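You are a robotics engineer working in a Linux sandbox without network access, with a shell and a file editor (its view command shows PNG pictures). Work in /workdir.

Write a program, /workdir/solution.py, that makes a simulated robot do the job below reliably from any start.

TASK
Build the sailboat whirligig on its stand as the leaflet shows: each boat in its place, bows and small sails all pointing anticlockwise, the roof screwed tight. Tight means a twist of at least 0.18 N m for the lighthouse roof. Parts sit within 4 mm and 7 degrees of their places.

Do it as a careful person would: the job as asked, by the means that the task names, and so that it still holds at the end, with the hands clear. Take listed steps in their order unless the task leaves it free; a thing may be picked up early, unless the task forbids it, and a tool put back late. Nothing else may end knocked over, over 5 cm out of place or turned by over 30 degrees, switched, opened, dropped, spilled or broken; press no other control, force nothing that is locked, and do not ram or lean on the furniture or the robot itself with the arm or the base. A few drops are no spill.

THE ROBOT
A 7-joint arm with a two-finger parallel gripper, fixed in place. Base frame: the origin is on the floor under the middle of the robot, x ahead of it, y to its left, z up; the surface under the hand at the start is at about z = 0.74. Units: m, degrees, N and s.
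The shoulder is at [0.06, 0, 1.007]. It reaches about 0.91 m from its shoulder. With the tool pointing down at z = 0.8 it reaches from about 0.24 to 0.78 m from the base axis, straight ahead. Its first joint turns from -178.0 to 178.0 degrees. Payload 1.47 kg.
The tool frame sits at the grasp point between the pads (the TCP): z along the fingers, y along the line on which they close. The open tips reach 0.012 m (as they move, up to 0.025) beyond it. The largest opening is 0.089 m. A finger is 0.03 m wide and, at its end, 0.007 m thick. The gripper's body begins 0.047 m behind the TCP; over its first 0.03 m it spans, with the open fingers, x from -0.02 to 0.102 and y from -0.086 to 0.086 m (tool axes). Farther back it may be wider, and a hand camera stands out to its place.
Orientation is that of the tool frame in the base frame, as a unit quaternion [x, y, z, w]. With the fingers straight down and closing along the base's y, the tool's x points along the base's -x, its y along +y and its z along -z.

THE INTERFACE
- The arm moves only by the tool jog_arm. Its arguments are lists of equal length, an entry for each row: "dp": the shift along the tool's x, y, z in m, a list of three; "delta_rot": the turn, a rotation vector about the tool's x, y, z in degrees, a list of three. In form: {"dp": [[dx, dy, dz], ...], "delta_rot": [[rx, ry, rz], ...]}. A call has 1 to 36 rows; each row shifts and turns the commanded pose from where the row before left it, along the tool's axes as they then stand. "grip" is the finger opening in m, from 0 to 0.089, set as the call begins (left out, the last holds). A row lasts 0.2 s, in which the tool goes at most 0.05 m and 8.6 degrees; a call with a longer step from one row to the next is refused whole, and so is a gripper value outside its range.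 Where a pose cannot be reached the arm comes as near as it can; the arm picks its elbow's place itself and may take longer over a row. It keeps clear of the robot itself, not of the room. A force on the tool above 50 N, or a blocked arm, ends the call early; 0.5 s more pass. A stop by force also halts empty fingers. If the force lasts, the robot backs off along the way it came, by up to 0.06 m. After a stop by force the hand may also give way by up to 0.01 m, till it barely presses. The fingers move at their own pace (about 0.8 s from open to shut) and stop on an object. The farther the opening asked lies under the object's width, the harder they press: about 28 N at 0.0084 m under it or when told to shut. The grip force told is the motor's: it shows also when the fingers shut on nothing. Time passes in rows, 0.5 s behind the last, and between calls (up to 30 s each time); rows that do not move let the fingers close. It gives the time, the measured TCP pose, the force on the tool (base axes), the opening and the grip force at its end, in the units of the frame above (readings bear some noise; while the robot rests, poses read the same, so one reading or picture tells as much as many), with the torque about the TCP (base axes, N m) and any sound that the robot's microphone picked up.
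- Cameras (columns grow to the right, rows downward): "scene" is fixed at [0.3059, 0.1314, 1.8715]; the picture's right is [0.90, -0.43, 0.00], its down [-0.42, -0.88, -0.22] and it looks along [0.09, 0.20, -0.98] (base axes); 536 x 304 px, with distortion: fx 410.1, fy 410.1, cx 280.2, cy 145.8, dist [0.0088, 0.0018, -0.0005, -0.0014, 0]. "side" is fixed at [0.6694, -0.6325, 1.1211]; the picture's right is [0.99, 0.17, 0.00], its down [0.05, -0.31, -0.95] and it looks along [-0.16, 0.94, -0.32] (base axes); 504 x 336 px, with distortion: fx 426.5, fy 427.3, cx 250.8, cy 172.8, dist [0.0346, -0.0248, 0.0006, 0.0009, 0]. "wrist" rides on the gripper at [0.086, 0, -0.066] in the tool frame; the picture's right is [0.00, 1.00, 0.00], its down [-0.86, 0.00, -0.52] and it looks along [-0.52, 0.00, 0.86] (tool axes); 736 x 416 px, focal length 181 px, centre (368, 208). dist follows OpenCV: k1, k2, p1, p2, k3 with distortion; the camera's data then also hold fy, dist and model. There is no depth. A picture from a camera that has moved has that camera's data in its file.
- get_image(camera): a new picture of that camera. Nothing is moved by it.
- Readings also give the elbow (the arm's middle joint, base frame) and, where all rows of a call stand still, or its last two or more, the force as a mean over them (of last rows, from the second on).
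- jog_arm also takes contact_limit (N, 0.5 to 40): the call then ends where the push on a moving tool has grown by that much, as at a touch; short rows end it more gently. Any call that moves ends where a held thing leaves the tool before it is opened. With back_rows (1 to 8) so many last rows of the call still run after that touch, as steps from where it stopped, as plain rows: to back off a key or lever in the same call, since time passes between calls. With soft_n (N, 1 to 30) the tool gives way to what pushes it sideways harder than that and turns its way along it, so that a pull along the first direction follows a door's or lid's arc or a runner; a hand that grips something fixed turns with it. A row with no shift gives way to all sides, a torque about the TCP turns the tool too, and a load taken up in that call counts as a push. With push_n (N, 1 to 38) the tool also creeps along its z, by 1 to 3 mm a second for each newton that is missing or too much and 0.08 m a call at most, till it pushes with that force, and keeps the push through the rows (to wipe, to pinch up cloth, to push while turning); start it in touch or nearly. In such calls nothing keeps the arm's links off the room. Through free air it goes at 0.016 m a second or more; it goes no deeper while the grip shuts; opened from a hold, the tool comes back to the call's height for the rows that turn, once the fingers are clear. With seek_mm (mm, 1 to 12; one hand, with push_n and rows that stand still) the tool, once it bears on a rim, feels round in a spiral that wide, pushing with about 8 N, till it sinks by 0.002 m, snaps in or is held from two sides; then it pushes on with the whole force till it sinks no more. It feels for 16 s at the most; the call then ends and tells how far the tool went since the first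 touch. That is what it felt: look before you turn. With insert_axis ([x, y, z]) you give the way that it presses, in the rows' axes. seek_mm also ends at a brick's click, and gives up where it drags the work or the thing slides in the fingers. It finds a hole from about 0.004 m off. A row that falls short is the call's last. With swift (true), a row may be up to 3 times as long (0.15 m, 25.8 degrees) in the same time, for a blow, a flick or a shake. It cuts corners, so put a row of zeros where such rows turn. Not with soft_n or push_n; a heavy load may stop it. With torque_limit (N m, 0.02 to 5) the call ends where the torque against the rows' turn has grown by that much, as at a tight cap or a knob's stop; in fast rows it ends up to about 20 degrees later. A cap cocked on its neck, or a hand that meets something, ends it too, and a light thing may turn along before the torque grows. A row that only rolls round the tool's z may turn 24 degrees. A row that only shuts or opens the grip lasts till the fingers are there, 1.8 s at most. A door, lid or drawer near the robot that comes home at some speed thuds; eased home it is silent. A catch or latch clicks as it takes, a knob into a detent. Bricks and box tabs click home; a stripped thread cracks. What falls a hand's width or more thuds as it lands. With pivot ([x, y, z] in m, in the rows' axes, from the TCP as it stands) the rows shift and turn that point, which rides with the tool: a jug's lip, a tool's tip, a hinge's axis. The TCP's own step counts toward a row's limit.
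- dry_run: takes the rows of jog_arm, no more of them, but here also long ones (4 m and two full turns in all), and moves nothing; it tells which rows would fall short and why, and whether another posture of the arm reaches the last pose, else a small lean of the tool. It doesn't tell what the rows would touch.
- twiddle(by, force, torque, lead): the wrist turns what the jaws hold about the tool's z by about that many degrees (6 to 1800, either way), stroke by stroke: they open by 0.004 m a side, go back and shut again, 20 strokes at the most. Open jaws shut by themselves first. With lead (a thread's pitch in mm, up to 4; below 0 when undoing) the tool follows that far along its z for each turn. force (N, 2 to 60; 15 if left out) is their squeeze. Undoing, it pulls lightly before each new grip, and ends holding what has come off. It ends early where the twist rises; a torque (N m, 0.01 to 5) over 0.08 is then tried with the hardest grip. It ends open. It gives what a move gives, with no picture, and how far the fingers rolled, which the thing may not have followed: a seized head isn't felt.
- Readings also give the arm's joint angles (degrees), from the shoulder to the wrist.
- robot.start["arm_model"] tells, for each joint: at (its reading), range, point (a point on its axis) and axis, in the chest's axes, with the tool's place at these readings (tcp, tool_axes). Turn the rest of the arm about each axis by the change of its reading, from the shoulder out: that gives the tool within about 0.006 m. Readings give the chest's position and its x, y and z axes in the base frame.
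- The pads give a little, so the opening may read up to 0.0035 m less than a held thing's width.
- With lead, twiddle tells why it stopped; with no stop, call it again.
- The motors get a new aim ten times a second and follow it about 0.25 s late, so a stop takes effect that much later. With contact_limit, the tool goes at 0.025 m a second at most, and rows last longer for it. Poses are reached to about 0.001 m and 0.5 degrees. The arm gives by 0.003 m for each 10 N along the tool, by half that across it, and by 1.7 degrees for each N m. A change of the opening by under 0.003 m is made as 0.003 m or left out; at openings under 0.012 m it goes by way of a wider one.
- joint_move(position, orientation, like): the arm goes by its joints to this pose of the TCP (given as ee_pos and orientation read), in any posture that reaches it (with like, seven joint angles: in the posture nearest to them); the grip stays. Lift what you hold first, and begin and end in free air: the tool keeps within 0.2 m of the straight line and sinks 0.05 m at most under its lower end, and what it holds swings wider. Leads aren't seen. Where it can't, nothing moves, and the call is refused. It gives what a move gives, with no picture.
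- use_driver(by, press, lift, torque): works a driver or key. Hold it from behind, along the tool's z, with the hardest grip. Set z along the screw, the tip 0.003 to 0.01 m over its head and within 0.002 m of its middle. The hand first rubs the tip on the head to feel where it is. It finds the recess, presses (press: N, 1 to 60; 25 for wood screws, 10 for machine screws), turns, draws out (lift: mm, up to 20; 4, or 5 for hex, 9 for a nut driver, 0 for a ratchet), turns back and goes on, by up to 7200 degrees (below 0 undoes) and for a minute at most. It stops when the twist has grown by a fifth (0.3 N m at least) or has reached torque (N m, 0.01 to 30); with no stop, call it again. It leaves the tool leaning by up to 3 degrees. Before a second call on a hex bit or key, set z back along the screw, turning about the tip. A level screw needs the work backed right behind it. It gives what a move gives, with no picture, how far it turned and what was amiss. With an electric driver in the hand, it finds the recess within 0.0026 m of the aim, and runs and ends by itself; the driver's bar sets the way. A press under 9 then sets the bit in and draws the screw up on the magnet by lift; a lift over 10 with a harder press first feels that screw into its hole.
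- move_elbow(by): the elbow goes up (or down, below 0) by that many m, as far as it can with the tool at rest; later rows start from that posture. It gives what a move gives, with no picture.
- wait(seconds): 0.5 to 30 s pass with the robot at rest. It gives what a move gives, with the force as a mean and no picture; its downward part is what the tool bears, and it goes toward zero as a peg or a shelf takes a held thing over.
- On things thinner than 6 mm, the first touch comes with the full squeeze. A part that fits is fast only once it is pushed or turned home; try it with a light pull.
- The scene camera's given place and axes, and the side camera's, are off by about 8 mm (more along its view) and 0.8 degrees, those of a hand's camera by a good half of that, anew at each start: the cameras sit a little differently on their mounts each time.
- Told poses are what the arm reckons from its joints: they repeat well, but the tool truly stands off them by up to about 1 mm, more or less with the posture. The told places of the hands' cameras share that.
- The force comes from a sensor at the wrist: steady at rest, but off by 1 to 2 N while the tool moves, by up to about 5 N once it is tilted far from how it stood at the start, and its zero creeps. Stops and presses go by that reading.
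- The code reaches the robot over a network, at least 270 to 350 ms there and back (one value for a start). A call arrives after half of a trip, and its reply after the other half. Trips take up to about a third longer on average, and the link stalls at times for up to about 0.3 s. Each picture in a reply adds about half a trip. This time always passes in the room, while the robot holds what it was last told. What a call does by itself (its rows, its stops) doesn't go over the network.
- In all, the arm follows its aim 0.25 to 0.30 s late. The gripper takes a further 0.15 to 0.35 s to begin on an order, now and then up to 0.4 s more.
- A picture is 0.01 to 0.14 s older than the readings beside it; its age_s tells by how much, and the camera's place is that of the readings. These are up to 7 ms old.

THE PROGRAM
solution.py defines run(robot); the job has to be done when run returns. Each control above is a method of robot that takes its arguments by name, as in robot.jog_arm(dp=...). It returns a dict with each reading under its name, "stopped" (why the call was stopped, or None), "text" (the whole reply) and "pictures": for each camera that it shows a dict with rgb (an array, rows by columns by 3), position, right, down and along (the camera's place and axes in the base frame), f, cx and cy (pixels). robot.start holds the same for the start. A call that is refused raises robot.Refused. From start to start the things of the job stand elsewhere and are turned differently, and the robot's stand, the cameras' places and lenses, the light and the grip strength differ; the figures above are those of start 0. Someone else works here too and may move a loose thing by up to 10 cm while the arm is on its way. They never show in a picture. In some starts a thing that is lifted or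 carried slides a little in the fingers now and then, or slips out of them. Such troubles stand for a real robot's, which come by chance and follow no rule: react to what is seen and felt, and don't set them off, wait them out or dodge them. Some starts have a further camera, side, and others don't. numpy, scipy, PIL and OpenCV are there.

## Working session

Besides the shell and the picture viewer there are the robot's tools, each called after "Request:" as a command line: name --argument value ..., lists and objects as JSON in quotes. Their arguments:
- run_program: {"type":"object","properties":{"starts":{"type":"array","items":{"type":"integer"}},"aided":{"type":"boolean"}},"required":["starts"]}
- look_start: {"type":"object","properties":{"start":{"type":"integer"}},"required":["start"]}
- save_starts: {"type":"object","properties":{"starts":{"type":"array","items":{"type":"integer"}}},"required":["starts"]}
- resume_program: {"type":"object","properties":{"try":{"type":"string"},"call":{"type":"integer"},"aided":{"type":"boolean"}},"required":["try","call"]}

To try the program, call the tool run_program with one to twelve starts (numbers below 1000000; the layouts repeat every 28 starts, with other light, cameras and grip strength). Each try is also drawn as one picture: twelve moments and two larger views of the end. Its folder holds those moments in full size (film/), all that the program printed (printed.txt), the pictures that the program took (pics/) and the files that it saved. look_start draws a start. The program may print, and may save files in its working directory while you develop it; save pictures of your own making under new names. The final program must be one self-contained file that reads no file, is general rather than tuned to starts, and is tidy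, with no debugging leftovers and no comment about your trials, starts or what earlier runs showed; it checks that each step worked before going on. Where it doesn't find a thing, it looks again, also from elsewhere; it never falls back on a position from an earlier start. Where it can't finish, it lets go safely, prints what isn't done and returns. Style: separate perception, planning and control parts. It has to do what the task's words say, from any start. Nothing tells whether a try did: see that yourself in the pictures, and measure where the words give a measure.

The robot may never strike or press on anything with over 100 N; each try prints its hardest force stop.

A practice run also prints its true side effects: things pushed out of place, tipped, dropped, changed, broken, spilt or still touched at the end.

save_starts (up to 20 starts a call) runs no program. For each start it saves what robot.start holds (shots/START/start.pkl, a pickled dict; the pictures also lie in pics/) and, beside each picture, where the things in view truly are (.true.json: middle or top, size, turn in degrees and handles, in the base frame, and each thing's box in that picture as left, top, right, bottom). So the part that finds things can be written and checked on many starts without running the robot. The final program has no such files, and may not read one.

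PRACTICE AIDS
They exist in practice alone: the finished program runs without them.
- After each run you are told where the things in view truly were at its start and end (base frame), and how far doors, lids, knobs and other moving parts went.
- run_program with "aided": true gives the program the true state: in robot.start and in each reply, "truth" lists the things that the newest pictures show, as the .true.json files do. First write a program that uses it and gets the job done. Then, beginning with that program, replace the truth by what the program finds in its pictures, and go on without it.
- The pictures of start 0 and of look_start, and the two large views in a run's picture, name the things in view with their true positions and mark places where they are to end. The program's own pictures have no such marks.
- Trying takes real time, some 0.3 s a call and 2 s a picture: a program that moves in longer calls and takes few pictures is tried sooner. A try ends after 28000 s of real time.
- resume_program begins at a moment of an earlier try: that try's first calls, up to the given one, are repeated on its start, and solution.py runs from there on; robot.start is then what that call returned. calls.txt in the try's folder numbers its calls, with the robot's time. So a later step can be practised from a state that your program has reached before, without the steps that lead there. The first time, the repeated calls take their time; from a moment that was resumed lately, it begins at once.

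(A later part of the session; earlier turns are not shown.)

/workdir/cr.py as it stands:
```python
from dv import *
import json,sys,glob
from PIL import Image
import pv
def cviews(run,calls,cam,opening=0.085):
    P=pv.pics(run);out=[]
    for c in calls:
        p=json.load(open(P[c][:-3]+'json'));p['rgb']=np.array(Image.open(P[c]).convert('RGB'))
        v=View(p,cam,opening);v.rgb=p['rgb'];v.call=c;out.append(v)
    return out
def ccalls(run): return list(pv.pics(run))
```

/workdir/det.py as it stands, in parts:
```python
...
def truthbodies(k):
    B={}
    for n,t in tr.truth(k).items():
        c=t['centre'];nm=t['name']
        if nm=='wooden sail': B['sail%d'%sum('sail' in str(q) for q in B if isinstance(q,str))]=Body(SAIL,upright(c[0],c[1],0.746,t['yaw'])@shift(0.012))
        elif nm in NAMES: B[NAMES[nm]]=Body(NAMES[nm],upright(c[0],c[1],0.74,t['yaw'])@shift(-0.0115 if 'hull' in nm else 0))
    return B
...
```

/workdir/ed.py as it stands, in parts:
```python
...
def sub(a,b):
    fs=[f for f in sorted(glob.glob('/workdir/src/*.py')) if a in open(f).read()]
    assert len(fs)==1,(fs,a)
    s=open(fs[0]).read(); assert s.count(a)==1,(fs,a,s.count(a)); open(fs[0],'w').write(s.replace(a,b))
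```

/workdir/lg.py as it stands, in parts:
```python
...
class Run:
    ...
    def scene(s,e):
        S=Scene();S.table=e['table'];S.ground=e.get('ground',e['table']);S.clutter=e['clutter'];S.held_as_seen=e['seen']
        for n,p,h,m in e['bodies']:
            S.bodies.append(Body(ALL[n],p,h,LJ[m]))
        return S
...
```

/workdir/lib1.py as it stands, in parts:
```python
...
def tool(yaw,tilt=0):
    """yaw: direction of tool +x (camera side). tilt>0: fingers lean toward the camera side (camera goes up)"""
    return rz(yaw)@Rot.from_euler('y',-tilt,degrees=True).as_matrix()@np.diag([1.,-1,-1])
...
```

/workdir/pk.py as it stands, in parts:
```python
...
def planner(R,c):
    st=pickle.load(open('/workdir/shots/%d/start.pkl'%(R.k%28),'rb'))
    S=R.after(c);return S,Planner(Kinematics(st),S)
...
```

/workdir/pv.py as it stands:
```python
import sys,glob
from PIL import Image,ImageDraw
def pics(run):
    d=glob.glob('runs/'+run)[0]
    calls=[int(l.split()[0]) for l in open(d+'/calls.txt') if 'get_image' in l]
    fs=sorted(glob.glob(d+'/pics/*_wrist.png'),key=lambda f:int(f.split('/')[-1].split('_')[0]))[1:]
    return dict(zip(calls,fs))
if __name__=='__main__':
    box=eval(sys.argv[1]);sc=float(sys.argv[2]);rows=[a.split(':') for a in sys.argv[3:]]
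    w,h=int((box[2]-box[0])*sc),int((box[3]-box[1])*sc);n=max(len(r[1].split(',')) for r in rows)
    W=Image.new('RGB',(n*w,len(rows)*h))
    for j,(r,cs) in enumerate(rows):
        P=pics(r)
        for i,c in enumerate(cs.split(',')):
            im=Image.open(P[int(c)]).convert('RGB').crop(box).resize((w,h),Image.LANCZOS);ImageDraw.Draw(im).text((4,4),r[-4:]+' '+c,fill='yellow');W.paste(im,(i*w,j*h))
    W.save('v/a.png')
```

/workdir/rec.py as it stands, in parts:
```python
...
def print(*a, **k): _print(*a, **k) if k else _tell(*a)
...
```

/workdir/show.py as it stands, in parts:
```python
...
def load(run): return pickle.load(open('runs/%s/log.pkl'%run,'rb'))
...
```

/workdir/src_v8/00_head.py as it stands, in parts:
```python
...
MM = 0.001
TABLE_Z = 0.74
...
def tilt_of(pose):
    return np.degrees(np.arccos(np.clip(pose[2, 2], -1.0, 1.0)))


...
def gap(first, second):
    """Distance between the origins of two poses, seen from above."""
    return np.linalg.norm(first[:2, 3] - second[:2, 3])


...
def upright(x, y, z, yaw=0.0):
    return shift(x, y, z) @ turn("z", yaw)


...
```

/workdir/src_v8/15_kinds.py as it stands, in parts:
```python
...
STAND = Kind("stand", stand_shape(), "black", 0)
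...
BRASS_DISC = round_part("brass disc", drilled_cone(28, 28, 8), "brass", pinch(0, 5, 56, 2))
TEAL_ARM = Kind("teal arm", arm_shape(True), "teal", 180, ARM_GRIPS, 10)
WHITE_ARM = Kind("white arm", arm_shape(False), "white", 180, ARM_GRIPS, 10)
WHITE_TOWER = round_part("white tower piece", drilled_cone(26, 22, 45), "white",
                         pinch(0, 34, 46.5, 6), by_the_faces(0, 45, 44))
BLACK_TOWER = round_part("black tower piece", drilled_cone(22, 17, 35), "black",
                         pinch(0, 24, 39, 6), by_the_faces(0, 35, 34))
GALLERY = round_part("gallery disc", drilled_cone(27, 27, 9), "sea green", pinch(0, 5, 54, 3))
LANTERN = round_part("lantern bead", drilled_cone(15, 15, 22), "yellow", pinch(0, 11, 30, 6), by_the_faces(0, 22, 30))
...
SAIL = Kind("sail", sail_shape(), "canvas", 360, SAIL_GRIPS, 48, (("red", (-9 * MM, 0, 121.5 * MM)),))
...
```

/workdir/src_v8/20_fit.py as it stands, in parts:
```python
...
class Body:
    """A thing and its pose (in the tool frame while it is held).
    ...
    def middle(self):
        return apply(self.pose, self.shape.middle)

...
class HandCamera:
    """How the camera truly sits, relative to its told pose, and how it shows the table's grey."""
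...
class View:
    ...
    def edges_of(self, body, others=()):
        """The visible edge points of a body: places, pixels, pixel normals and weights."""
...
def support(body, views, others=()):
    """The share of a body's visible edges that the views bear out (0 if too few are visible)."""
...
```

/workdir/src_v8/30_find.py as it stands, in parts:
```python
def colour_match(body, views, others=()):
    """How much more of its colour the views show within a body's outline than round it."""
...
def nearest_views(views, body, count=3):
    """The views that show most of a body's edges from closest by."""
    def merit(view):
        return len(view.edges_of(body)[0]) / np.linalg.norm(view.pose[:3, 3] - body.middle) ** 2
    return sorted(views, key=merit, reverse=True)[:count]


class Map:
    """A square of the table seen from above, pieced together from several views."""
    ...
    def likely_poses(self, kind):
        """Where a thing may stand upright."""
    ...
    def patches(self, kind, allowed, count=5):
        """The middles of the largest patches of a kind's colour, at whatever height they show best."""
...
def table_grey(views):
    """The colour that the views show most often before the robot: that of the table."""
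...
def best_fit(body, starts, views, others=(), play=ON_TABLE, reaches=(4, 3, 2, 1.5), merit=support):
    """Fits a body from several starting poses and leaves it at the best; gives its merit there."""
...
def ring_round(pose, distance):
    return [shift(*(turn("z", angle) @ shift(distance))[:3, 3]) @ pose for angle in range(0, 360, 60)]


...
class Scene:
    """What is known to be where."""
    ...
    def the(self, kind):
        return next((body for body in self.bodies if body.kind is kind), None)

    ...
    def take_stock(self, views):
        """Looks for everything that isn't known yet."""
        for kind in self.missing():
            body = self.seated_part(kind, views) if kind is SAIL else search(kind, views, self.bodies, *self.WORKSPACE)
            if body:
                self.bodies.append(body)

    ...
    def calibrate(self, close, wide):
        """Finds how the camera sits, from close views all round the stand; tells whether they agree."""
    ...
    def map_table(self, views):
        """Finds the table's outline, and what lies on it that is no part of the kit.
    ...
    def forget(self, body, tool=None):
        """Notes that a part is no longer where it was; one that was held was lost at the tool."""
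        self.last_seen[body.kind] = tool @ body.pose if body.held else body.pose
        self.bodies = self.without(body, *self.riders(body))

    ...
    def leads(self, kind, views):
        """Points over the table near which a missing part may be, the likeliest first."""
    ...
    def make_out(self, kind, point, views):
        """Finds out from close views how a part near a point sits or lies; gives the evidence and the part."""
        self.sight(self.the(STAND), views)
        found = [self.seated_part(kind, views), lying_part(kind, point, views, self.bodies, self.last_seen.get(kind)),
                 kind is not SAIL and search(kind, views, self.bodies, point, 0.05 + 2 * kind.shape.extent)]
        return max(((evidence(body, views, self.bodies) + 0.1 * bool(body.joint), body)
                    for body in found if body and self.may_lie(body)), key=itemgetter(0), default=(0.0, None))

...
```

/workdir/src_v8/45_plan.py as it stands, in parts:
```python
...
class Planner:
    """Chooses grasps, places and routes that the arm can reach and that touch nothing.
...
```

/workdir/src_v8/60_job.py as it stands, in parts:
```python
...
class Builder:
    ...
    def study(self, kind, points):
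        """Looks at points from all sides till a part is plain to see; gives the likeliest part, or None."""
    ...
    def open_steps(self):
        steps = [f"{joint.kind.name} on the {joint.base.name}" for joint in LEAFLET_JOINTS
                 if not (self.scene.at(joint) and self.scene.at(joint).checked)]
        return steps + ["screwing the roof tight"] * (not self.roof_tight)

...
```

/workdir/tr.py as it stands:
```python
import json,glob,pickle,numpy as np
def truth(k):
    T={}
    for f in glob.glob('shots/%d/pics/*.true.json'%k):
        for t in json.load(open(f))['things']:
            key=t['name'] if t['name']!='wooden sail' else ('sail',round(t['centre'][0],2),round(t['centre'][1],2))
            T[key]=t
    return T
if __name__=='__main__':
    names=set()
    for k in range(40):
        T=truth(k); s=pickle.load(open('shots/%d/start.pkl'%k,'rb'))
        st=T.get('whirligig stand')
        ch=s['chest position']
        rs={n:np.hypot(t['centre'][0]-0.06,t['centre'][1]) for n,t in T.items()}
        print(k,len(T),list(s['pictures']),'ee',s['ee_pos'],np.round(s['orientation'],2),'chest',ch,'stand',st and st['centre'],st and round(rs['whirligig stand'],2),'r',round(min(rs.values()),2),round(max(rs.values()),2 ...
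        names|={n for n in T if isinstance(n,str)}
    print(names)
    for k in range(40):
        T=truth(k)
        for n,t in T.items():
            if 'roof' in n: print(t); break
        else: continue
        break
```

```bash
cd /workdir && export OMP_NUM_THREADS=1 OPENBLAS_NUM_THREADS=1; cat > b2.py <<'EOF'
from cr import *
from det import truthbodies
import os,time
cv2.setNumThreads(1)
def usable():
    out=[]
    for d in sorted(glob.glob('runs/0[2-5]*')):
        r=d[5:]
        if not os.path.exists(d+'/calls.txt') or 'start' not in r: continue
        try: k=int(r.split('start')[1])
        except ValueError: continue
        C=ccalls(r)
        if len(C)>=15 and C[10]<32: out.append((r,k))
    return out
def surv(r):
    cam=HandCamera();C=ccalls(r);V=cviews(r,C[:11],cam,Planner.WIDEST);cam.grey=table_grey(V);return V
if __name__=='__main__':
    part=int(sys.argv[1]);U={k:r for r,k in usable()};res={}
    for i,(k,r) in enumerate(sorted(U.items())):
        if i%2!=part: continue
        V=surv(r);S=Scene();S.take_stock(V);B=truthbodies(k%28)
        res[r]=[(b.kind.name,b.pose) for b in S.bodies]
        bad=[(kind.name,'none' if not S.the(kind) else round(gap(S.the(kind).pose,B[kind].pose),3)) for kind in Scene.SEARCH_ORDER if not S.the(kind) or (kind in B and gap(S.the(kind).pose,B[kind].pose)>0.012)]
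        print(r,bad,flush=True)
        pickle.dump(res,open('b2_%d.pkl'%part,'wb'))
EOF
python3 -c "
from b2 import *
U={k:r for r,k in usable()};print(len(U))"; (timeout 3000 python3 b2.py 0 > b2_0.out 2>&1 &) ; (timeout 3000 python3 b2.py 1 > b2_1.out 2>&1 &); sleep 500; cat b2_0.out b2_1.out | grep -v "\[\]"; cat b2_?.out | wc -l
```

```text
99
023_start26 [('lantern bead', np.float64(0.012))]
027_start30 [('stand', 'none'), ('teal arm', np.float64(0.797)), ('red hull', 'none'), ('blue hull', np.float64(0.687)), ('orange hull', 'none'), ('green hull', np.float64(1.052)), ('white arm', 'none'), ('leaflet', 'none'), ('brass disc', 'none'), ('gallery disc', 'none'), ('white tower piece', np.float64(0.592)), ('roof', 'none'), ('lantern bead', 'none'), ('black tower piece', 'none')]
031_start60 [('stand', 'none'), ('teal arm', 'none'), ('blue hull', np.float64(0.021)), ('green hull', 'none'), ('rack', 'none'), ('white arm', 'none'), ('brass disc', np.float64(0.368)), ('gallery disc', 'none'), ('white tower piece', 'none'), ('lantern bead', 'none')]
034_start71 [('white tower piece', np.float64(0.014))]
44
```

```bash
cd /workdir && cat runs/051_start1029/calls.txt | awk '{printf "%s:%s:%s ", $1,$2,substr($4,1,3)} NR%20==0{print ""}' | sed -n 2,7p | cut -c1-330; python3 - <<'EOF'
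from PIL import Image
import glob
fs=sorted(glob.glob('runs/051_start1029/film/*'));print(fs[:14])
EOF
python3 pv.py "(168,60,568,360)" 1.3 "051_start1029:37,40,42" 2>&1 | tail -1
```

```text
21:51.7:jog 22:52.9:mov 23:53.2:get 24:57.9:jog 25:59.2:mov 26:59.5:get 27:64.2:jog 28:65.6:mov 29:66.0:get 30:94.5:jog 31:94.8:get 32:97.8:jog 33:98.2:get 34:101.2:jog 35:101.5:get 36:104.5:jog 37:104.8:get 38:107.9:jog 39:108.2:get 40:111.3:jog 
41:111.5:get 42:114.6:jog 43:114.9:get 44:118.0:jog 45:118.3:get 46:121.3:jog 47:121.7:get 48:124.5:jog 49:126.1:mov 50:126.4:get 51:131.1:jog 52:131.6:get 53:136.2:jog 54:136.5:get 55:141.2:jog 56:141.5:get 57:146.2:jog 58:146.5:get 59:151.2:jog 60:151.5:get 
61:156.2:jog 62:157.4:mov 63:157.7:get 64:166.8:jog 65:173.0:jog 66:173.3:get 67:178.3:jog 68:178.7:get 69:183.7:jog 70:184.1:get 71:189.2:jog 72:190.4:mov 73:190.7:get 74:217.4:jog 75:224.4:jog 76:225.0:get 77:226.8:jog 78:230.2:jog 79:230.5:get 80:232.5:jog 
81:233.7:jog 82:235.6:jog 83:235.9:get 84:238.2:wai 85:240.5:jog 86:244.6:jog 87:245.7:jog 88:246.8:joi 89:248.5:jog 90:254.6:jog 91:255.0:get 92:258.8:jog 93:259.1:get 94:262.9:jog 95:263.2:get 96:267.2:jog 97:267.5:get 98:271.3:jog 99:271.6:get 100:274.9:jog 
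101:275.2:get 102:279.8:jog 103:280.1:get 104:284.7:jog 105:285.1:get 106:289.7:jog 107:290.1:get 108:294.8:jog 109:295.1:get 110:299.8:jog 111:300.1:get 112:326.4:jog 113:331.8:jog 114:332.1:get 115:337.3:jog 116:337.6:get 117:342.7:jog 118:343.0:get 119:348.1:jog 120:348.4:get 
121:368.0:jog 122:373.9:jog 123:374.2:get 124:379.2:jog 125:379.6:get 126:384.8:jog 127:385.1:get 128:390.2:jog 129:390.5:get 130:409.9:jog 131:417.9:jog 132:418.2:get 133:420.1:jog 134:423.6:jog 135:424.1:get 136:426.2:jog 137:426.6:get 138:429.0:jog 139:432.3:jog 140:433.7:mov 
['runs/051_start1029/film/00_0s.png', 'runs/051_start1029/film/01_42s.png', 'runs/051_start1029/film/02_95s.png', 'runs/051_start1029/film/03_141s.png', 'runs/051_start1029/film/04_230s.png', 'runs/051_start1029/film/05_348s.png', 'runs/051_start1029/film/06_441s.png', 'runs/051_start1029/film/07_618s.png', 'runs/051_start1029/film/08_860s.png', 'runs/051_start1029/film/09_1181s.png', 'runs/051_start1029/film/10_1309s.png', 'runs/051_start1029/film/11_1464s.png']
KeyError: 40
```

View /workdir/runs/051_start1029/film.png

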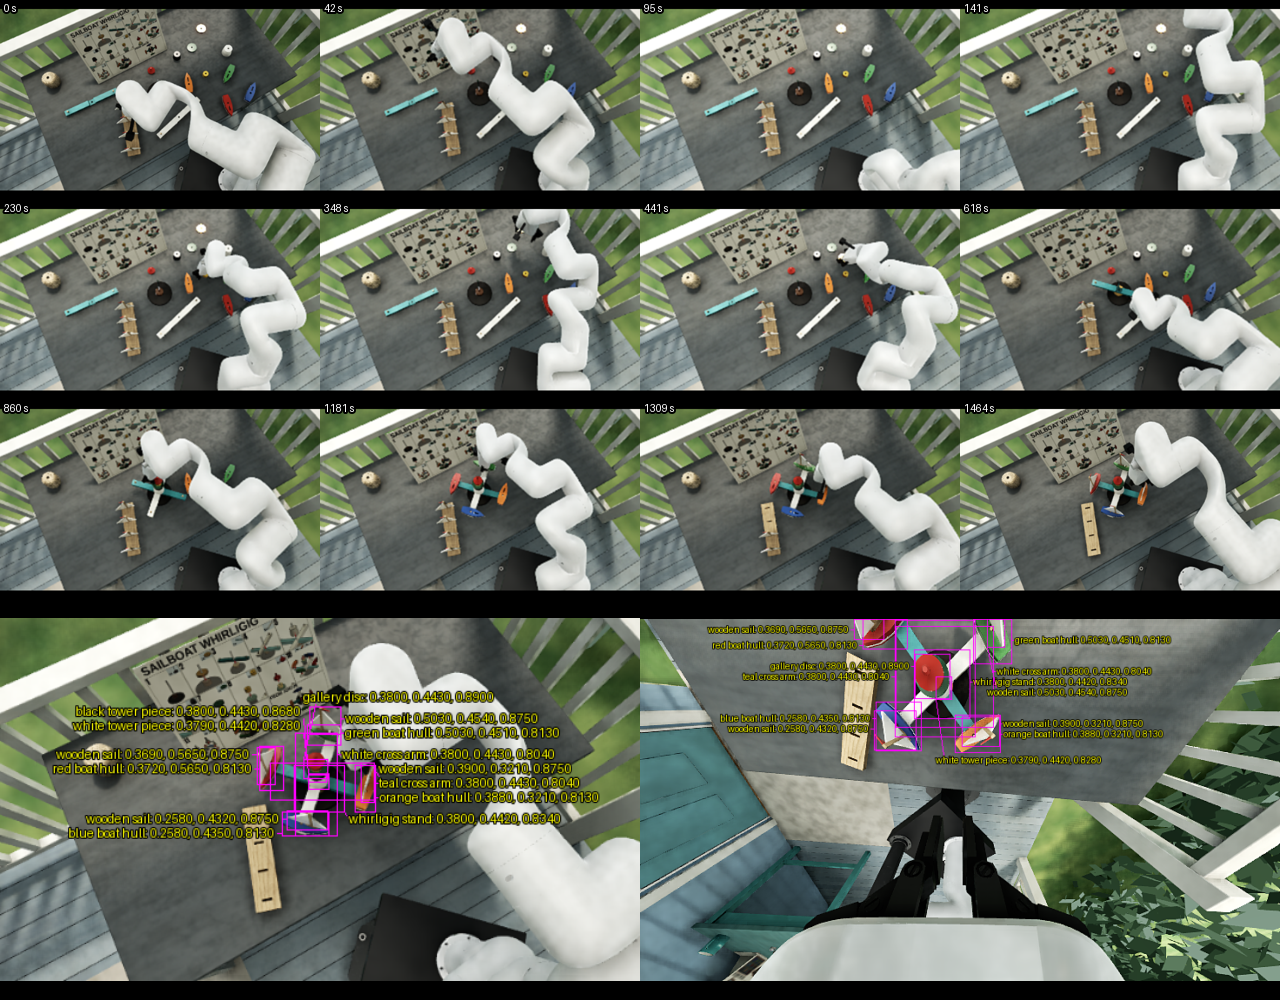

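```bash
cd /workdir && sleep 480; cat b2_0.out b2_1.out | grep -v "\[\]" | grep -v "^027\|^031"; cat b2_?.out | wc -l
```

```text
023_start26 [('lantern bead', np.float64(0.012))]
040_start76 [('stand', 'none'), ('teal arm', 'none'), ('red hull', np.float64(0.152)), ('white arm', 'none'), ('brass disc', 'none'), ('gallery disc', 'none'), ('white tower piece', 'none'), ('roof', 'none'), ('lantern bead', 'none'), ('black tower piece', 'none')]
047_start84 [('orange hull', 'none')]
047_start90 [('orange hull', 'none')]
041_start1002 [('orange hull', 'none')]
034_start71 [('white tower piece', np.float64(0.014))]
83
```

```bash
cd /workdir && export OMP_NUM_THREADS=1 OPENBLAS_NUM_THREADS=1; while pgrep -f "b2.py" >/dev/null; do sleep 5; done; cat b2_0.out b2_1.out | grep -v "\[\]" | grep -v "^027\|^031\|^040"; cat b2_?.out | wc -l; cat > b3.py <<'EOF'
from b2 import *
ALL={k.name:k for k in Scene.SEARCH_ORDER+[SAIL]}
part=int(sys.argv[1]);res=pickle.load(open('b2_%d.pkl'%part,'rb'));out=[]
for r,bs in sorted(res.items(),reverse=True):
    if r[:3] in('027','031','040'): continue
    k=int(r.split('start')[1]);V=surv(r);T=truthbodies(k%28);B=[Body(ALL[n],p) for n,p in bs]
    for kind in (BRASS_DISC,GALLERY,WHITE_TOWER,LANTERN,BLACK_TOWER):
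        idx=Scene.SEARCH_ORDER.index(kind);oth=[b for b in B if b.kind is not SAIL and Scene.SEARCH_ORDER.index(b.kind)<idx and (b.kind not in T or gap(b.pose,T[b.kind].pose)<0.03)]
        area=Map(V,oth,*Scene.WORKSPACE,3*MM)
        for score,pose in area.likely_poses(kind):
            body=Body(kind,pose);close=nearest_views(V,body);row=[]
            e=best_fit(body,[pose],close,oth,reaches=(6,4,3,2,1.5))
            for d in (9,18):
                if e<0.55: e=best_fit(body,[body.pose]+ring_round(pose,d*MM),close,oth)
                row.append((e,colour_match(body,close,oth),gap(body.pose,T[kind].pose),body.pose[:2,3].copy()))
            out.append((r,kind.name,score,row))
    pickle.dump(out,open('b3_%d.pkl'%part,'wb'))
EOF
(timeout 3000 python3 b3.py 0 > b3_0.out 2>&1 &) ; (timeout 3000 python3 b3.py 1 > b3_1.out 2>&1 &); sleep 240; cat b3_?.out
```

```text
023_start26 [('lantern bead', np.float64(0.012))]
047_start84 [('orange hull', 'none')]
047_start90 [('orange hull', 'none')]
041_start1002 [('orange hull', 'none')]
051_start1024 [('black tower piece', np.float64(0.558))]
034_start71 [('white tower piece', np.float64(0.014))]
051_start1029 [('brass disc', np.float64(0.293)), ('lantern bead', 'none')]
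99
```

```bash
cd /workdir && export OMP_NUM_THREADS=1 OPENBLAS_NUM_THREADS=1; for i in $(seq 110); do pgrep -f "b3.py" >/dev/null || break; sleep 5; done; cat > b4.py <<'EOF'
import pickle,numpy as np,collections
D=sum([pickle.load(open('b3_%d.pkl'%i,'rb')) for i in (0,1)],[]);print(len({d[0] for d in D}),'runs')
for kind in sorted({d[1] for d in D}):
    for v in (0,1):
        G=collections.defaultdict(list)
        for r,k,s,row in D:
            if k==kind: e,c,g,p=row[v];G[r].append((s+2*e+c,s,e,c,g,p))
        tr=[max([x for x in g if x[4]<0.016],default=(0,0,0,0),key=lambda x:x[0])[:4]+(r,) for r,g in G.items()]
        fa=[max([x for x in g if x[4]>=0.016],default=(0,0,0,0,0,0),key=lambda x:x[0])+(r,) for r,g in G.items()]
        f=lambda x:'%.2f(%.2f/%.2f/%.2f)%s'%(*x[:4],x[-1].split('start')[1])
        print(kind,v,'| low true',[f(x) for x in sorted(tr)[:4]],'| minE %.2f'%min(x[2] for x in tr if x[0]),'| high false',[f(x) for x in sorted(fa,key=lambda x:-x[0])[:4]])
EOF
python3 b4.py
```

```text
96 runs
black tower piece 0 | low true ['0.00(0.00/0.00/0.00)1024', '2.45(0.97/0.59/0.31)80', '2.45(1.00/0.54/0.36)26', '2.53(1.03/0.55/0.39)1029'] | minE 0.44 | high false ['2.55(0.99/0.58/0.41)96', '2.54(1.10/0.45/0.54)18', '2.52(0.96/0.57/0.42)90', '2.48(1.06/0.51/0.41)1001']
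black tower piece 1 | low true ['0.00(0.00/0.00/0.00)1024', '2.45(1.00/0.54/0.37)26', '2.45(0.97/0.59/0.31)80', '2.53(1.03/0.55/0.39)1029'] | minE 0.44 | high false ['2.64(0.96/0.67/0.34)13', '2.63(1.10/0.48/0.56)1024', '2.61(1.04/0.59/0.39)25', '2.59(1.02/0.65/0.28)1023']
brass disc 0 | low true ['2.21(0.85/0.54/0.28)1029', '2.81(1.24/0.52/0.54)8', '2.90(1.18/0.63/0.47)1027', '2.92(0.94/0.80/0.38)93'] | minE 0.52 | high false ['2.79(0.84/0.69/0.57)94', '2.71(1.30/0.41/0.58)1025', '2.67(1.28/0.41/0.56)73', '2.67(1.27/0.42/0.55)61']
brass disc 1 | low true ['2.23(0.85/0.55/0.28)1029', '2.81(1.24/0.52/0.54)8', '2.90(1.18/0.63/0.47)1027', '2.92(0.94/0.80/0.38)93'] | minE 0.52 | high false ['2.79(0.84/0.69/0.57)94', '2.70(1.30/0.41/0.58)1025', '2.67(1.28/0.41/0.56)73', '2.65(1.22/0.45/0.53)70']
gallery disc 0 | low true ['2.83(1.11/0.64/0.45)1029', '3.20(1.36/0.66/0.53)65', '3.26(1.41/0.62/0.61)1020', '3.32(1.45/0.56/0.76)26'] | minE 0.53 | high false ['2.00(0.84/0.42/0.32)4', '1.92(0.84/0.36/0.35)1028', '1.92(0.86/0.34/0.38)62', '1.91(0.84/0.34/0.39)72']
gallery disc 1 | low true ['2.83(1.11/0.64/0.45)1029', '3.20(1.36/0.66/0.53)65', '3.26(1.41/0.62/0.61)1020', '3.32(1.45/0.56/0.76)26'] | minE 0.53 | high false ['2.00(0.84/0.42/0.32)4', '0.00(0.00/0.00/0.00)1030', '0.00(0.00/0.00/0.00)1028', '0.00(0.00/0.00/0.00)1026']
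lantern bead 0 | low true ['2.53(0.82/0.62/0.48)7', '2.85(0.97/0.75/0.37)12', '2.88(1.13/0.58/0.60)34', '2.90(1.24/0.47/0.71)1026'] | minE 0.47 | high false ['2.27(0.78/0.52/0.46)5', '2.21(0.75/0.43/0.59)1014', '2.16(0.80/0.49/0.39)84', '2.01(0.78/0.40/0.42)1002']
lantern bead 1 | low true ['2.53(0.82/0.62/0.48)7', '2.85(0.97/0.75/0.37)12', '2.88(1.13/0.58/0.60)34', '2.89(1.24/0.47/0.71)1026'] | minE 0.47 | high false ['2.26(0.78/0.51/0.46)5', '2.15(0.80/0.49/0.39)84', '1.81(0.78/0.41/0.21)1002', '0.00(0.00/0.00/0.00)1030']
white tower piece 0 | low true ['2.52(1.15/0.46/0.44)86', '2.69(1.27/0.43/0.56)8', '2.72(1.14/0.53/0.53)1002', '2.83(1.19/0.56/0.52)34'] | minE 0.43 | high false ['2.36(1.12/0.39/0.45)1016', '2.35(1.09/0.37/0.52)10', '2.28(0.90/0.54/0.30)13', '2.27(1.09/0.35/0.47)64']
white tower piece 1 | low true ['2.52(1.15/0.46/0.44)86', '2.69(1.27/0.43/0.56)8', '2.72(1.14/0.53/0.53)1002', '2.83(1.19/0.56/0.52)34'] | minE 0.43 | high false ['2.33(1.09/0.38/0.48)10', '2.30(1.12/0.44/0.30)90', '2.28(1.09/0.37/0.45)64', '2.21(1.02/0.33/0.52)1021']
```

```bash
cd /workdir && export OMP_NUM_THREADS=1 OPENBLAS_NUM_THREADS=1; cat > b5.py <<'EOF'
from cr import *
from det import truthbodies
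run='051_start1024';C=ccalls(run);cam=HandCamera()
V=cviews(run,C[:11],cam,Planner.WIDEST);cam.grey=table_grey(V)
S=Scene();S.take_stock(V);S.calibrate(cviews(run,C[11:15],cam,Planner.WIDEST),V);S.map_table(V)
st=S.the(STAND);st.pose=upright(*st.pose[:3,3],0)
S.bodies=[b for b in S.bodies if b.kind not in (BRASS_DISC,TEAL_ARM,WHITE_ARM,WHITE_TOWER)]
S.forget(S.the(BLACK_TOWER))
pickle.dump(([(b.kind.name,b.pose) for b in S.bodies],S.table,S.clutter,cam.error,cam.grey),open('b5.pkl','wb'))
for lo,hi in ((117,138),(213,234)):
    W=cviews(run,[c for c in C if lo<=c<=hi],cam,Planner.WIDEST);cam.grey=table_grey(W);print(len(W),[p.round(3) for p in S.leads(BLACK_TOWER,W)])
    later=[c for c in C if hi<c<=(205 if lo==117 else 279)]
    for i in range(0,len(later),4):
        X=cviews(run,later[i:i+4],cam,Planner.WIDEST);p=np.mean([v.tool[:3,3] for v in X],0);p[2]-=0.11
        m,b=S.make_out(BLACK_TOWER,p,X);print(later[i],p.round(3),round(m,2),b and b.middle.round(3),b and round(tilt_of(b.pose)),flush=True)
EOF
timeout 560 python3 b5.py
```

```text
11 [array([ 0.295, -0.075,  0.83 ]), array([ 0.365, -0.11 ,  0.795]), array([ 0.28, -0.28,  0.83]), array([ 0.755, -0.45 ,  0.745]), array([0.295, 0.095, 0.83 ])]
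140 [ 0.315 -0.1    0.77 ] 0.28 [ 0.335 -0.015  0.782] 75
149 [0.355 0.031 0.77 ] 0.0 None None
158 [ 0.43 -0.14  0.77] 0.26 [ 0.363 -0.127  0.783] 48
167 [ 0.485 -0.025  0.77 ] 0.21 [0.45  0.017 0.76 ] 108
176 [ 0.28  -0.28   0.855] 0.49 [ 0.334 -0.281  0.759] 106
185 [ 0.326 -0.292  0.784] 0.33 [ 0.329 -0.276  0.762] 21
199 [ 0.423 -0.353  0.779] 0.0 None None
11 [array([ 0.295, -0.075,  0.83 ]), array([ 0.365, -0.11 ,  0.795]), array([ 0.28, -0.28,  0.83]), array([ 0.755, -0.45 ,  0.745]), array([0.295, 0.095, 0.83 ])]
237 [ 0.646 -0.38   0.77 ] 0.34 [ 0.751 -0.439  0.76 ] 96
246 [ 0.43  -0.145  0.77 ] 0.23 [ 0.375 -0.17   0.77 ] 69
255 [ 0.322 -0.106  0.778] 0.3 [ 0.343 -0.014  0.779] 46
264 [0.355 0.025 0.77 ] 0.0 None None
273 [ 0.49  -0.031  0.77 ] 0.34 [0.391 0.022 0.759] 99
```

```bash
cd /workdir && python3 - <<'EOF'
import pickle,numpy as np
D=sum([pickle.load(open('b3_%d.pkl'%i,'rb')) for i in (0,1)],[])
F=sorted([(s+2*row[0][0]+row[0][1],r,row[0][3].round(2).tolist()) for r,k,s,row in D if k.startswith('black') and row[0][2]>0.016],reverse=True)
print([(round(float(m),2),r.split('start')[1],p) for m,r,p in F[:40]])
import collections
G=collections.defaultdict(lambda:[0,0])
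for r,k,s,row in D:
    if k.startswith('black'): i=int(row[0][2]>0.016);G[r][i]=max(G[r][i],s+2*row[0][0]+row[0][1])
print(sorted((round(float(a-b),2),r.split('start')[1]) for r,(a,b) in G.items())[:15])
EOF
```

```text
[(2.55, '96', [-0.06, 0.23]), (2.54, '18', [0.57, 0.26]), (2.52, '90', [-0.08, 0.22]), (2.48, '1001', [-0.08, 0.23]), (2.46, '1005', [0.25, -0.26]), (2.46, '84', [0.84, 0.1]), (2.45, '1023', [-0.08, 0.22]), (2.45, '1004', [0.25, -0.26]), (2.44, '17', [-0.08, 0.23]), (2.44, '13', [-0.07, 0.23]), (2.43, '25', [-0.06, 0.23]), (2.43, '92', [-0.08, 0.23]), (2.41, '2', [-0.07, 0.22]), (2.41, '1009', [-0.06, 0.22]), (2.41, '47', [-0.07, 0.22]), (2.41, '2', [-0.01, -0.13]), (2.4, '1011', [-0.07, 0.22]), (2.39, '1013', [-0.06, 0.22]), (2.39, '58', [-0.07, 0.22]), (2.39, '72', [-0.08, 0.23]), (2.39, '1008', [-0.07, 0.22]), (2.38, '1018', [-0.06, 0.22]), (2.38, '87', [-0.07, 0.22]), (2.38, '1024', [0.25, -0.27]), (2.37, '56', [-0.07, 0.23]), (2.37, '73', [-0.07, 0.22]), (2.37, '82', [-0.07, 0.23]), (2.37, '75', [-0.07, 0.23]), (2.37, '86', [0.75, -0.29]), (2.37, '92', [0.25, -0.26]), (2.36, '83', [-0.09, 0.23]), (2.36, '90', [0.24, -0.27]), (2.36, '18', [0.69, 0.3]), (2.35, '4', [-0.07, 0.22]), (2.35, '27', [-0.07, 0.22]), (2.35, '1025', [-0.07, 0.22]), (2.34, '1012', [-0.08, 0.23]), (2.34, '1010', [-0.08, 0.22]), (2.33, '70', [-0.07, 0.22]), (2.33, '89', [-0.07, 0.22])]
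[(-2.38, '1024'), (0.08, '96'), (0.15, '26'), (0.17, '47'), (0.18, '80'), (0.19, '25'), (0.24, '8'), (0.26, '1029'), (0.28, '56'), (0.34, '27'), (0.34, '85'), (0.37, '1027'), (0.38, '1007'), (0.38, '1016'), (0.4, '1013')]
```

```bash
cd /workdir && export OMP_NUM_THREADS=1 OPENBLAS_NUM_THREADS=1; cat > b6.py <<'EOF'
from b2 import *
ALL={k.name:k for k in Scene.SEARCH_ORDER+[SAIL]}
part=int(sys.argv[1]);res=pickle.load(open('b2_%d.pkl'%part,'rb'));D=pickle.load(open('b3_%d.pkl'%part,'rb'));out=[]
for r in sorted({d[0] for d in D}):
    k=int(r.split('start')[1]);V=surv(r);T=truthbodies(k%28);B=[Body(ALL[n],p) for n,p in res[r]]
    for _,name,s,row in [d for d in D if d[0]==r]:
        kind=ALL[name];e,c,g,p=row[0]
        if s+2*e+c<2.1: continue
        idx=Scene.SEARCH_ORDER.index(kind);oth=[b for b in B if b.kind is not SAIL and Scene.SEARCH_ORDER.index(b.kind)<idx and (b.kind not in T or gap(b.pose,T[b.kind].pose)<0.03)]
        body=Body(kind,upright(*p,TABLE_Z));N=nearest_views(V,body,7)
        out.append((r,name,s,e,c,g,p,[(support(body,[v],oth),colour_match(body,[v],oth),len(v.edges_of(body,oth)[0])) for v in N]))
pickle.dump(out,open('b6_%d.pkl'%part,'wb'))
EOF
python3 b6.py 0 & python3 b6.py 1; wait; cat > b7.py <<'EOF'
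import pickle,numpy as np,collections
D=sum([pickle.load(open('b6_%d.pkl'%i,'rb')) for i in (0,1)],[])
def ev(name,f):
  for kind in sorted({d[1] for d in D}):
    T=[];F=[];G=collections.defaultdict(lambda:[0,0])
    for r,k,s,e,c,g,p,pv in D:
        if k!=kind or np.hypot(*p)<0.27: continue
        m=f(s,e,c,np.array(pv));i=int(g>0.016);G[r][i]=max(G[r][i],m)
    a=np.array(list(G.values()));print(name,kind[:6],'true',np.sort(a[a[:,0]>0,0])[:5].round(2),'false',np.sort(a[:,1])[::-1][:5].round(2),'margin',np.sort((a[:,0]-a[:,1]))[:5].round(2))
ev('old',lambda s,e,c,p:s+2*e+c)
ev('c6',lambda s,e,c,p:s+2*e+p[:6,1].mean())
ev('cmin4',lambda s,e,c,p:s+2*e+p[:4,1].min())
ev('ec5',lambda s,e,c,p:s+2*p[:5,0].mean()+p[:5,1].mean())
for d in D:
    if d[1].startswith('black') and d[5]>0.016 and d[2]+2*d[3]+d[4]>2.35 and np.hypot(*d[6])>0.27: print(d[0],d[6].round(2),np.array(d[7])[:,:2].T.round(2).tolist())
EOF
python3 b7.py
```

```text
old black  true [2.45 2.45 2.53 2.53 2.57] false [2.54 2.46 2.46 2.45 2.38] margin [-2.38  0.35  0.37  0.5   0.52]
old brass  true [2.21 2.81 2.9  2.92 2.93] false [2.79 2.71 2.67 2.67 2.65] margin [-0.19  0.39  0.4   0.61  0.61]
old galler true [2.83 3.2  3.26 3.32 3.36] false [0. 0. 0. 0. 0.] margin [2.83 3.2  3.26 3.32 3.36]
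old lanter true [2.53 2.85 2.88 2.9  2.92] false [2.27 2.21 2.16 0.   0.  ] margin [1.03 1.65 1.71 2.53 2.85]
old white  true [2.52 2.69 2.72 2.83 2.9 ] false [2.36 2.35 2.28 2.27 2.2 ] margin [1.07 1.2  1.26 1.35 1.49]
c6 black  true [2.47 2.54 2.55 2.57 2.62] false [2.47 2.42 2.34 2.29 2.28] margin [-2.08  0.36  0.48  0.53  0.75]
c6 brass  true [2.49 2.9  2.94 2.95 2.96] false [2.72 2.69 2.67 2.63 2.62] margin [0.11 0.53 0.57 0.6  0.67]
c6 galler true [2.86 2.94 3.1  3.18 3.26] false [0. 0. 0. 0. 0.] margin [2.86 2.94 3.1  3.18 3.26]
c6 lanter true [2.5  2.82 2.82 2.84 2.86] false [2.19 2.03 1.89 0.   0.  ] margin [1.18 1.71 1.86 2.5  2.82]
c6 white  true [2.51 2.62 2.66 2.78 2.88] false [2.18 2.03 1.99 1.92 1.88] margin [1.37 1.42 1.55 1.6  1.74]
cmin4 black  true [2.18 2.26 2.3  2.36 2.39] false [2.36 2.27 2.21 2.17 2.12] margin [-1.93 -0.03  0.29  0.41  0.59]
cmin4 brass  true [1.96 2.41 2.43 2.47 2.55] false [2.69 2.63 2.62 2.62 2.61] margin [-0.41  0.1   0.21  0.26  0.36]
cmin4 galler true [2.38 2.56 2.61 2.68 2.76] false [0. 0. 0. 0. 0.] margin [2.38 2.56 2.61 2.68 2.76]
cmin4 lanter true [2.3  2.41 2.42 2.49 2.6 ] false [2.1  2.07 1.81 0.   0.  ] margin [0.82 1.8  1.97 2.3  2.41]
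cmin4 white  true [2.36 2.58 2.61 2.68 2.82] false [2.09 1.98 1.91 1.83 1.83] margin [1.44 1.46 1.57 1.6  1.8 ]
ec5 black  true [2.24 2.28 2.32 2.38 2.42] false [2.4  2.36 2.35 2.3  2.21] margin [-1.54  0.19  0.22  0.44  0.68]
ec5 brass  true [2.3  2.66 2.67 2.69 2.74] false [2.79 2.7  2.61 2.6  2.58] margin [-0.09  0.29  0.3   0.38  0.41]
ec5 galler true [2.6  2.68 2.93 2.96 3.14] false [0. 0. 0. 0. 0.] margin [2.6  2.68 2.93 2.96 3.14]
ec5 lanter true [2.28 2.49 2.55 2.69 2.73] false [2.11 1.98 1.08 0.   0.  ] margin [1.08 1.68 2.28 2.49 2.55]
ec5 white  true [2.38 2.42 2.5  2.53 2.67] false [2.05 1.37 1.35 1.34 1.33] margin [1.78 1.83 1.95 2.03 2.1 ]
022_start18 [0.57 0.26] [[0.39, 0.51, 0.44, 0.23, 0.28, 0.24, 0.34], [0.6, 0.53, 0.52, 0.36, 0.58, 0.28, -0.03]]
022_start18 [0.69 0.3 ] [[0.36, 0.27, 0.55, 0.33, 0.37, 0.19, 0.17], [0.59, 0.46, 0.58, 0.57, 0.37, 0.29, 0.31]]
041_start1004 [ 0.25 -0.26] [[0.52, 0.35, 0.0, 0.0, 0.0, 0.0, 0.0], [0.38, 0.73, 0.0, 0.0, 0.0, 0.0, 0.0]]
047_start84 [0.84 0.1 ] [[0.57, 0.39, 0.4, 0.41, 0.4, 0.26, 0.29], [0.55, 0.59, 0.47, 0.33, 0.37, 0.62, 0.47]]
047_start86 [ 0.75 -0.29] [[0.59, 0.31, 0.3, 0.25, 0.2, 0.45, 0.0], [0.56, 0.41, 0.69, -0.24, 0.46, 0.67, -0.01]]
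047_start90 [ 0.24 -0.27] [[0.59, 0.22, 0.0, 0.0, 0.0, 0.0, 0.0], [0.18, 0.55, 0.0, 0.0, 0.0, 0.0, 0.0]]
050_start92 [ 0.25 -0.26] [[0.5, 0.31, 0.0, 0.0, 0.0, 0.0, 0.0], [0.26, 0.68, 0.0, 0.0, 0.0, 0.0, 0.0]]
051_start1024 [ 0.25 -0.27] [[0.51, 0.14, 0.0, 0.0, 0.0, 0.0, 0.0], [0.37, 0.56, 0.0, 0.0, 0.0, 0.0, 0.0]]
041_start1005 [ 0.25 -0.26] [[0.51, 0.38, 0.0, 0.0, 0.0, 0.0, 0.0], [0.24, 0.74, 0.0, 0.0, 0.0, 0.0, 0.0]]
```

```bash
cd /workdir && export OMP_NUM_THREADS=1 OPENBLAS_NUM_THREADS=1; sed -n 1,45p src/00_head.py; grep -n "dither" src/*.py; cat ed.py
```

```text
"""Builds the sailboat whirligig.

Parts are found by fitting their models to the hand camera's pictures. Each is gripped so
that the hand stays clear both at the part and at its seat, is looked at in the hand and
over its seat, is lowered by feel, and is checked in its place before the next step.

The sections: geometry, models, perception, planning, control, and the job itself.
Lengths are in metres, angles in degrees, and poses are 4 x 4 matrices in the robot's
base frame unless noted.
"""
from collections import Counter
from contextlib import suppress
from dataclasses import dataclass
from functools import cached_property, lru_cache
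from itertools import islice, product
from operator import itemgetter

import cv2
import numpy as np
from scipy.optimize import linear_sum_assignment
from scipy.spatial import ConvexHull
from scipy.spatial.distance import cdist
from scipy.spatial.transform import Rotation

MM = 0.001
TABLE_Z = 0.74
SHOULDER = np.array([0.06, 0.0, 1.007])
UP = np.array([0.0, 0.0, 1.0])


class Trouble(Exception):
    """A step did not work; the message says what was seen or felt."""


# ======================================================================================
# Geometry
# ======================================================================================

def make_pose(rotation, position):
    pose = np.eye(4)
    pose[:3, :3], pose[:3, 3] = rotation, position
    return pose


def shift(x=0.0, y=0.0, z=0.0):
src/45_plan.py:94:    With some dither, its choices among the good ones vary, so that a failed way isn't taken again and again.
src/45_plan.py:104:        self.dither, self.random = 0.0, np.random.default_rng(0)
src/45_plan.py:136:        return strain + max(0.0, 8 - room / MM) / 2 + abs(wrist_turn(tool)) / 150 + self.random.uniform(0, self.dither)
src/60_job.py:445:                self.planner.dither = min(failures[len(self.open_steps())] - 1, 3)
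import glob
def sub(a,b):
    fs=[f for f in sorted(glob.glob('/workdir/src/*.py')) if a in open(f).read()]
    assert len(fs)==1,(fs,a)
    s=open(fs[0]).read(); assert s.count(a)==1,(fs,a,s.count(a)); open(fs[0],'w').write(s.replace(a,b))
```

```bash
cd /workdir && export OMP_NUM_THREADS=1 OPENBLAS_NUM_THREADS=1; python3 - <<'EOF'
from ed import sub
sub('''SHOULDER = np.array([0.06, 0.0, 1.007])
''','''SHOULDER = np.array([0.06, 0.0, 1.007])
PEDESTAL = 0.26     # what is seen nearer than this to the robot's axis belongs to the robot
''')
sub('''            best_yaw[score > best], best = yaw, np.maximum(score, best)
''','''            best_yaw[score > best], best = yaw, np.maximum(score, best)
        best[np.linalg.norm(self.places, axis=2) < PEDESTAL] = -1
''')
sub('''        close = nearest_views(views, body)
        edges = best_fit(body, [pose], close, others, reaches=(6, 4, 3, 2, 1.5))
        if edges < 0.55 and kind.symmetry == 0:
            edges = best_fit(body, [body.pose] + ring_round(pose, 9 * MM), close, others)
        merit = score + 2 * edges + colour_match(body, close, others)
''','''        close = nearest_views(views, body, 6)
        edges = best_fit(body, [pose], close[:3], others, reaches=(6, 4, 3, 2, 1.5))
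        if edges < 0.55 and kind.symmetry == 0:
            edges = best_fit(body, [body.pose] + ring_round(pose, 9 * MM), close[:3], others)
        merit = score + 2 * edges + np.mean([colour_match(body, [view], others) for view in close])
''')
sub('''def nearest_views(views, body, count=3):''','''def nearest_views(views, body, count):''')
sub('''    REACH = 0.85        # no part''','''    REACH = 0.88        # no part''')
sub('''    def patches(self, kind, allowed, count=5):''','''    def patches(self, kind, allowed, count):''')
sub('''    def leads(self, kind, views):''','''    def leads(self, kind, views, count):''')
sub('''        yield from area.patches(kind, np.float32(allowed))''','''        yield from area.patches(kind, np.float32(allowed), count)''')
sub('''        """Checks on all that was known, and follows up where missing parts may have got to."""''','''        """Checks on all that was known, and follows up where missing parts may have got to, further each time."""''')
sub('''self.study(kind, self.scene.leads(kind, views))''','''self.study(kind, self.scene.leads(kind, views, 5 + 5 * self.setbacks))''')
sub('''        self.width = 0.0
        self.calibrated''','''        self.width = 0.0
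        self.setbacks = 0       # how often the step at hand has failed again after its first failure
        self.calibrated''')
sub('''                self.planner.dither = min(failures[len(self.open_steps())] - 1, 3)''','''                self.setbacks = self.planner.dither = min(failures[len(self.open_steps())] - 1, 3)''')
EOF
grep -n "nearest_views(" src/*.py | cut -c1-150; cp b2_0.pkl b2o_0.pkl; cp b2_1.pkl b2o_1.pkl; sed -i 's/if len(C)>=15 and C\[10\]<32: out/if len(C)>=15 and C[10]<32 and r[:3] not in ("027","031","040"): out/' b2.py; (timeout 3000 python3 b2.py 0 > b2_0.out 2>&1 &) ; (timeout 3000 python3 b2.py 1 > b2_1.out 2>&1 &); sleep 30; cat b2_?.out; cat src/50_arm.py
```

```text
src/30_find.py:18:def nearest_views(views, body, count):
src/30_find.py:152:        close = nearest_views(views, body, 6)
src/30_find.py:319:                close = nearest_views(views, probes[0], 4)
src/30_find.py:340:            self.sight(body, nearest_views(close + wide, body, 4))
src/30_find.py:497:            close = nearest_views(views, body, 4)
020_start1 []
046_start2 []


# ======================================================================================
# Control
# ======================================================================================

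def hexagonal_grid(spacing, size):
    """Points (x, y) round the origin."""
    return [spacing * np.array([i + j / 2, j * np.sqrt(3) / 2]) for i, j in product(range(-size, size + 1), repeat=2)]


class Arm:
    """Moves the hand and reads its senses. Each move starts from the pose last read."""

    MAX_ROWS = 36

    def __init__(self, robot):
        self.robot, self.camera = robot, HandCamera()
        self._read(robot.start)
        self.opening_asked = self.opening

    def _read(self, reply):
        self.tool = make_pose(Rotation.from_quat(reply["orientation"]).as_matrix(), reply["ee_pos"])
        self.opening, self.angles = reply["gripper_width"], np.array(reply["joint angles"])
        self.force = np.array(reply["force"])

    def _order(self, control, **arguments):
        """Calls one of the robot's controls; gives the reason if it is stopped."""
        try:
            reply = control(**arguments)
        except self.robot.Refused as refusal:
            raise Trouble(f"the robot refused a move ({refusal})") from refusal
        self._read(reply)
        return reply.get("stopped")

    def look(self):
        view = View(self.robot.get_image(camera="wrist")["pictures"]["wrist"], self.camera, self.opening)
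        self.tool = view.tool
        return view

    def _jog(self, poses, step=0.04, pause=1, **options):
        """Goes through the poses in straight lines; gives the reason if it is stopped on the way."""
        rows = []
        for start, end in zip([self.tool] + poses, poses):
            offset, rotation = end[:3, 3] - start[:3, 3], rotation_between(start, end)
            count = int(max(np.linalg.norm(offset) / step, np.linalg.norm(rotation) / 8)) + 1
            for done in np.arange(count) / count:
                axes = start[:3, :3] @ Rotation.from_rotvec(done * rotation, degrees=True).as_matrix()
                rows.append(np.r_[offset @ axes, rotation] / count)
        rows = np.array(rows + [np.zeros(6)] * pause)
        for chunk in np.array_split(rows, -(-len(rows) // self.MAX_ROWS)):
            stopped = self._order(self.robot.jog_arm, dp=chunk[:, :3].tolist(), delta_rot=chunk[:, 3:].tolist(),
                                  **options)
            if stopped:
                return stopped
        return None

    def move(self, poses, step=0.04):
        """Goes through the poses in free air."""
        stopped = self._jog(poses, step)
        if stopped or (poses and has_moved(self.tool, poses[-1], 0.012, 4)):
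            raise Trouble(stopped or "the hand didn't get to where it was sent")

    def rise(self, height):
        self.move([shift(z=height) @ self.tool], step=0.02)

    def feel(self, pose, force=4, step=0.01):
        """Goes to a pose slowly; tells whether it touched something first."""
        stopped = self._jog([pose], step, contact_limit=force)
        if "as was asked" in (stopped or ""):
            return True
        if stopped or has_moved(self.tool, pose):
            raise Trouble(stopped or "the hand didn't get to where it was sent")
        return False

    def lower(self, height):
        """Goes straight down to a height, the last of the way very gently, unless it touches first."""
        goal = shift(z=height - self.tool[2, 3]) @ self.tool
        if not self.feel(shift(z=0.013) @ goal):
            self.feel(goal, 3, 2 * MM)

    def drag(self, pose, step):
        """Goes down to a pose till the tips press lightly on something, and then sideways by a step."""
        self.lower(pose[2, 3] - 2 * MM)
        pressing = shift(z=-MM) @ self.tool
        self.move([pressing, shift(*step) @ pressing], step=8 * MM)

    def rest(self):
        self._order(self.robot.wait, seconds=1)

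    @property
    def jaws_empty(self):
        return self.opening < self.opening_asked + 2 * MM

    def set_jaws(self, opening):
        self.opening_asked = opening
        self._jog([], pause=2, grip=opening)

    def set_posture(self, tool, angles):
        """Goes to a pose by the joints; tells whether it got there."""
        try:
            return not self._order(self.robot.joint_move, position=tool[:3, 3].tolist(), like=angles.tolist(),
                                   orientation=Rotation.from_matrix(tool[:3, :3]).as_quat().tolist())
        except Trouble:
            return False

    @property
    def contorted(self):
        return abs(self.angles[2]) > 75 or abs(self.angles[4]) > 120

    def raise_elbow(self):
        """Brings the elbow back up if it has wandered to the side."""
        if abs(self.angles[2]) > 30 and self.angles[1] > 12:
            self._order(self.robot.move_elbow, by=0.2)

    def work_down(self, height, doubt=(0, 0)):
        """Lowers a held part to a height, or as near to it as it will go.

        Where the part rubs, the hand gives way to the push. Where it stands on a ledge, the hand taps round
        the place where it got deepest, farthest in the direction of doubt, and ends there if nothing helps.
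        """
        def pose_at(place, level):
            return shift(*place, level - start[2, 3]) @ start

        start, unloaded = self.tool, self.force
        place, deepest, ledge, untried, taps = np.zeros(2), np.zeros(2), np.inf, [], 0
        while self.feel(pose_at(place, height - 1.5 * MM), 3, 2 * MM):
            level, push, taps = self.tool[2, 3], (self.force - unloaded)[:2], taps + 1
            if level < ledge - 2.5 * MM:
                untried, taps = [step + place for step in hexagonal_grid(0.8 * MM, 6) if step.any()], 0
            if level < ledge - 0.6 * MM:
                deepest, ledge = place, level
            if level < height + 2 * MM or taps > 28:
                return
            if taps == 28:
                place = deepest
            elif np.linalg.norm(push) > 1.2 and taps % 2 == 0:
                place = (self.tool - start)[:2, 3] + (1.4 if taps % 4 else 0.7) * MM * unit(push)
            else:
                offsets = (np.array(untried) - deepest) @ (np.eye(2) - 0.65 * np.outer(doubt, doubt))
                place = untried.pop(np.argmin(np.linalg.norm(offsets, axis=1)))
            clear = min(level, ledge + 0.6 * MM) + 2 * MM
            self.move([shift(z=clear - level) @ self.tool, pose_at(place, clear)])

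    def screw(self, torque):
        """Turns what is between the jaws by one turn at most and unwinds the wrist; tells whether it got tight."""
        wrist = self.angles[6]
        stopped = self._order(self.robot.twiddle, by=360, force=25, torque=torque, lead=1.25)
        self.move([self.tool @ turn("z", share * (wrist - self.angles[6])) for share in (0.5, 1.0)])
        return "torque asked" in (stopped or "")
```

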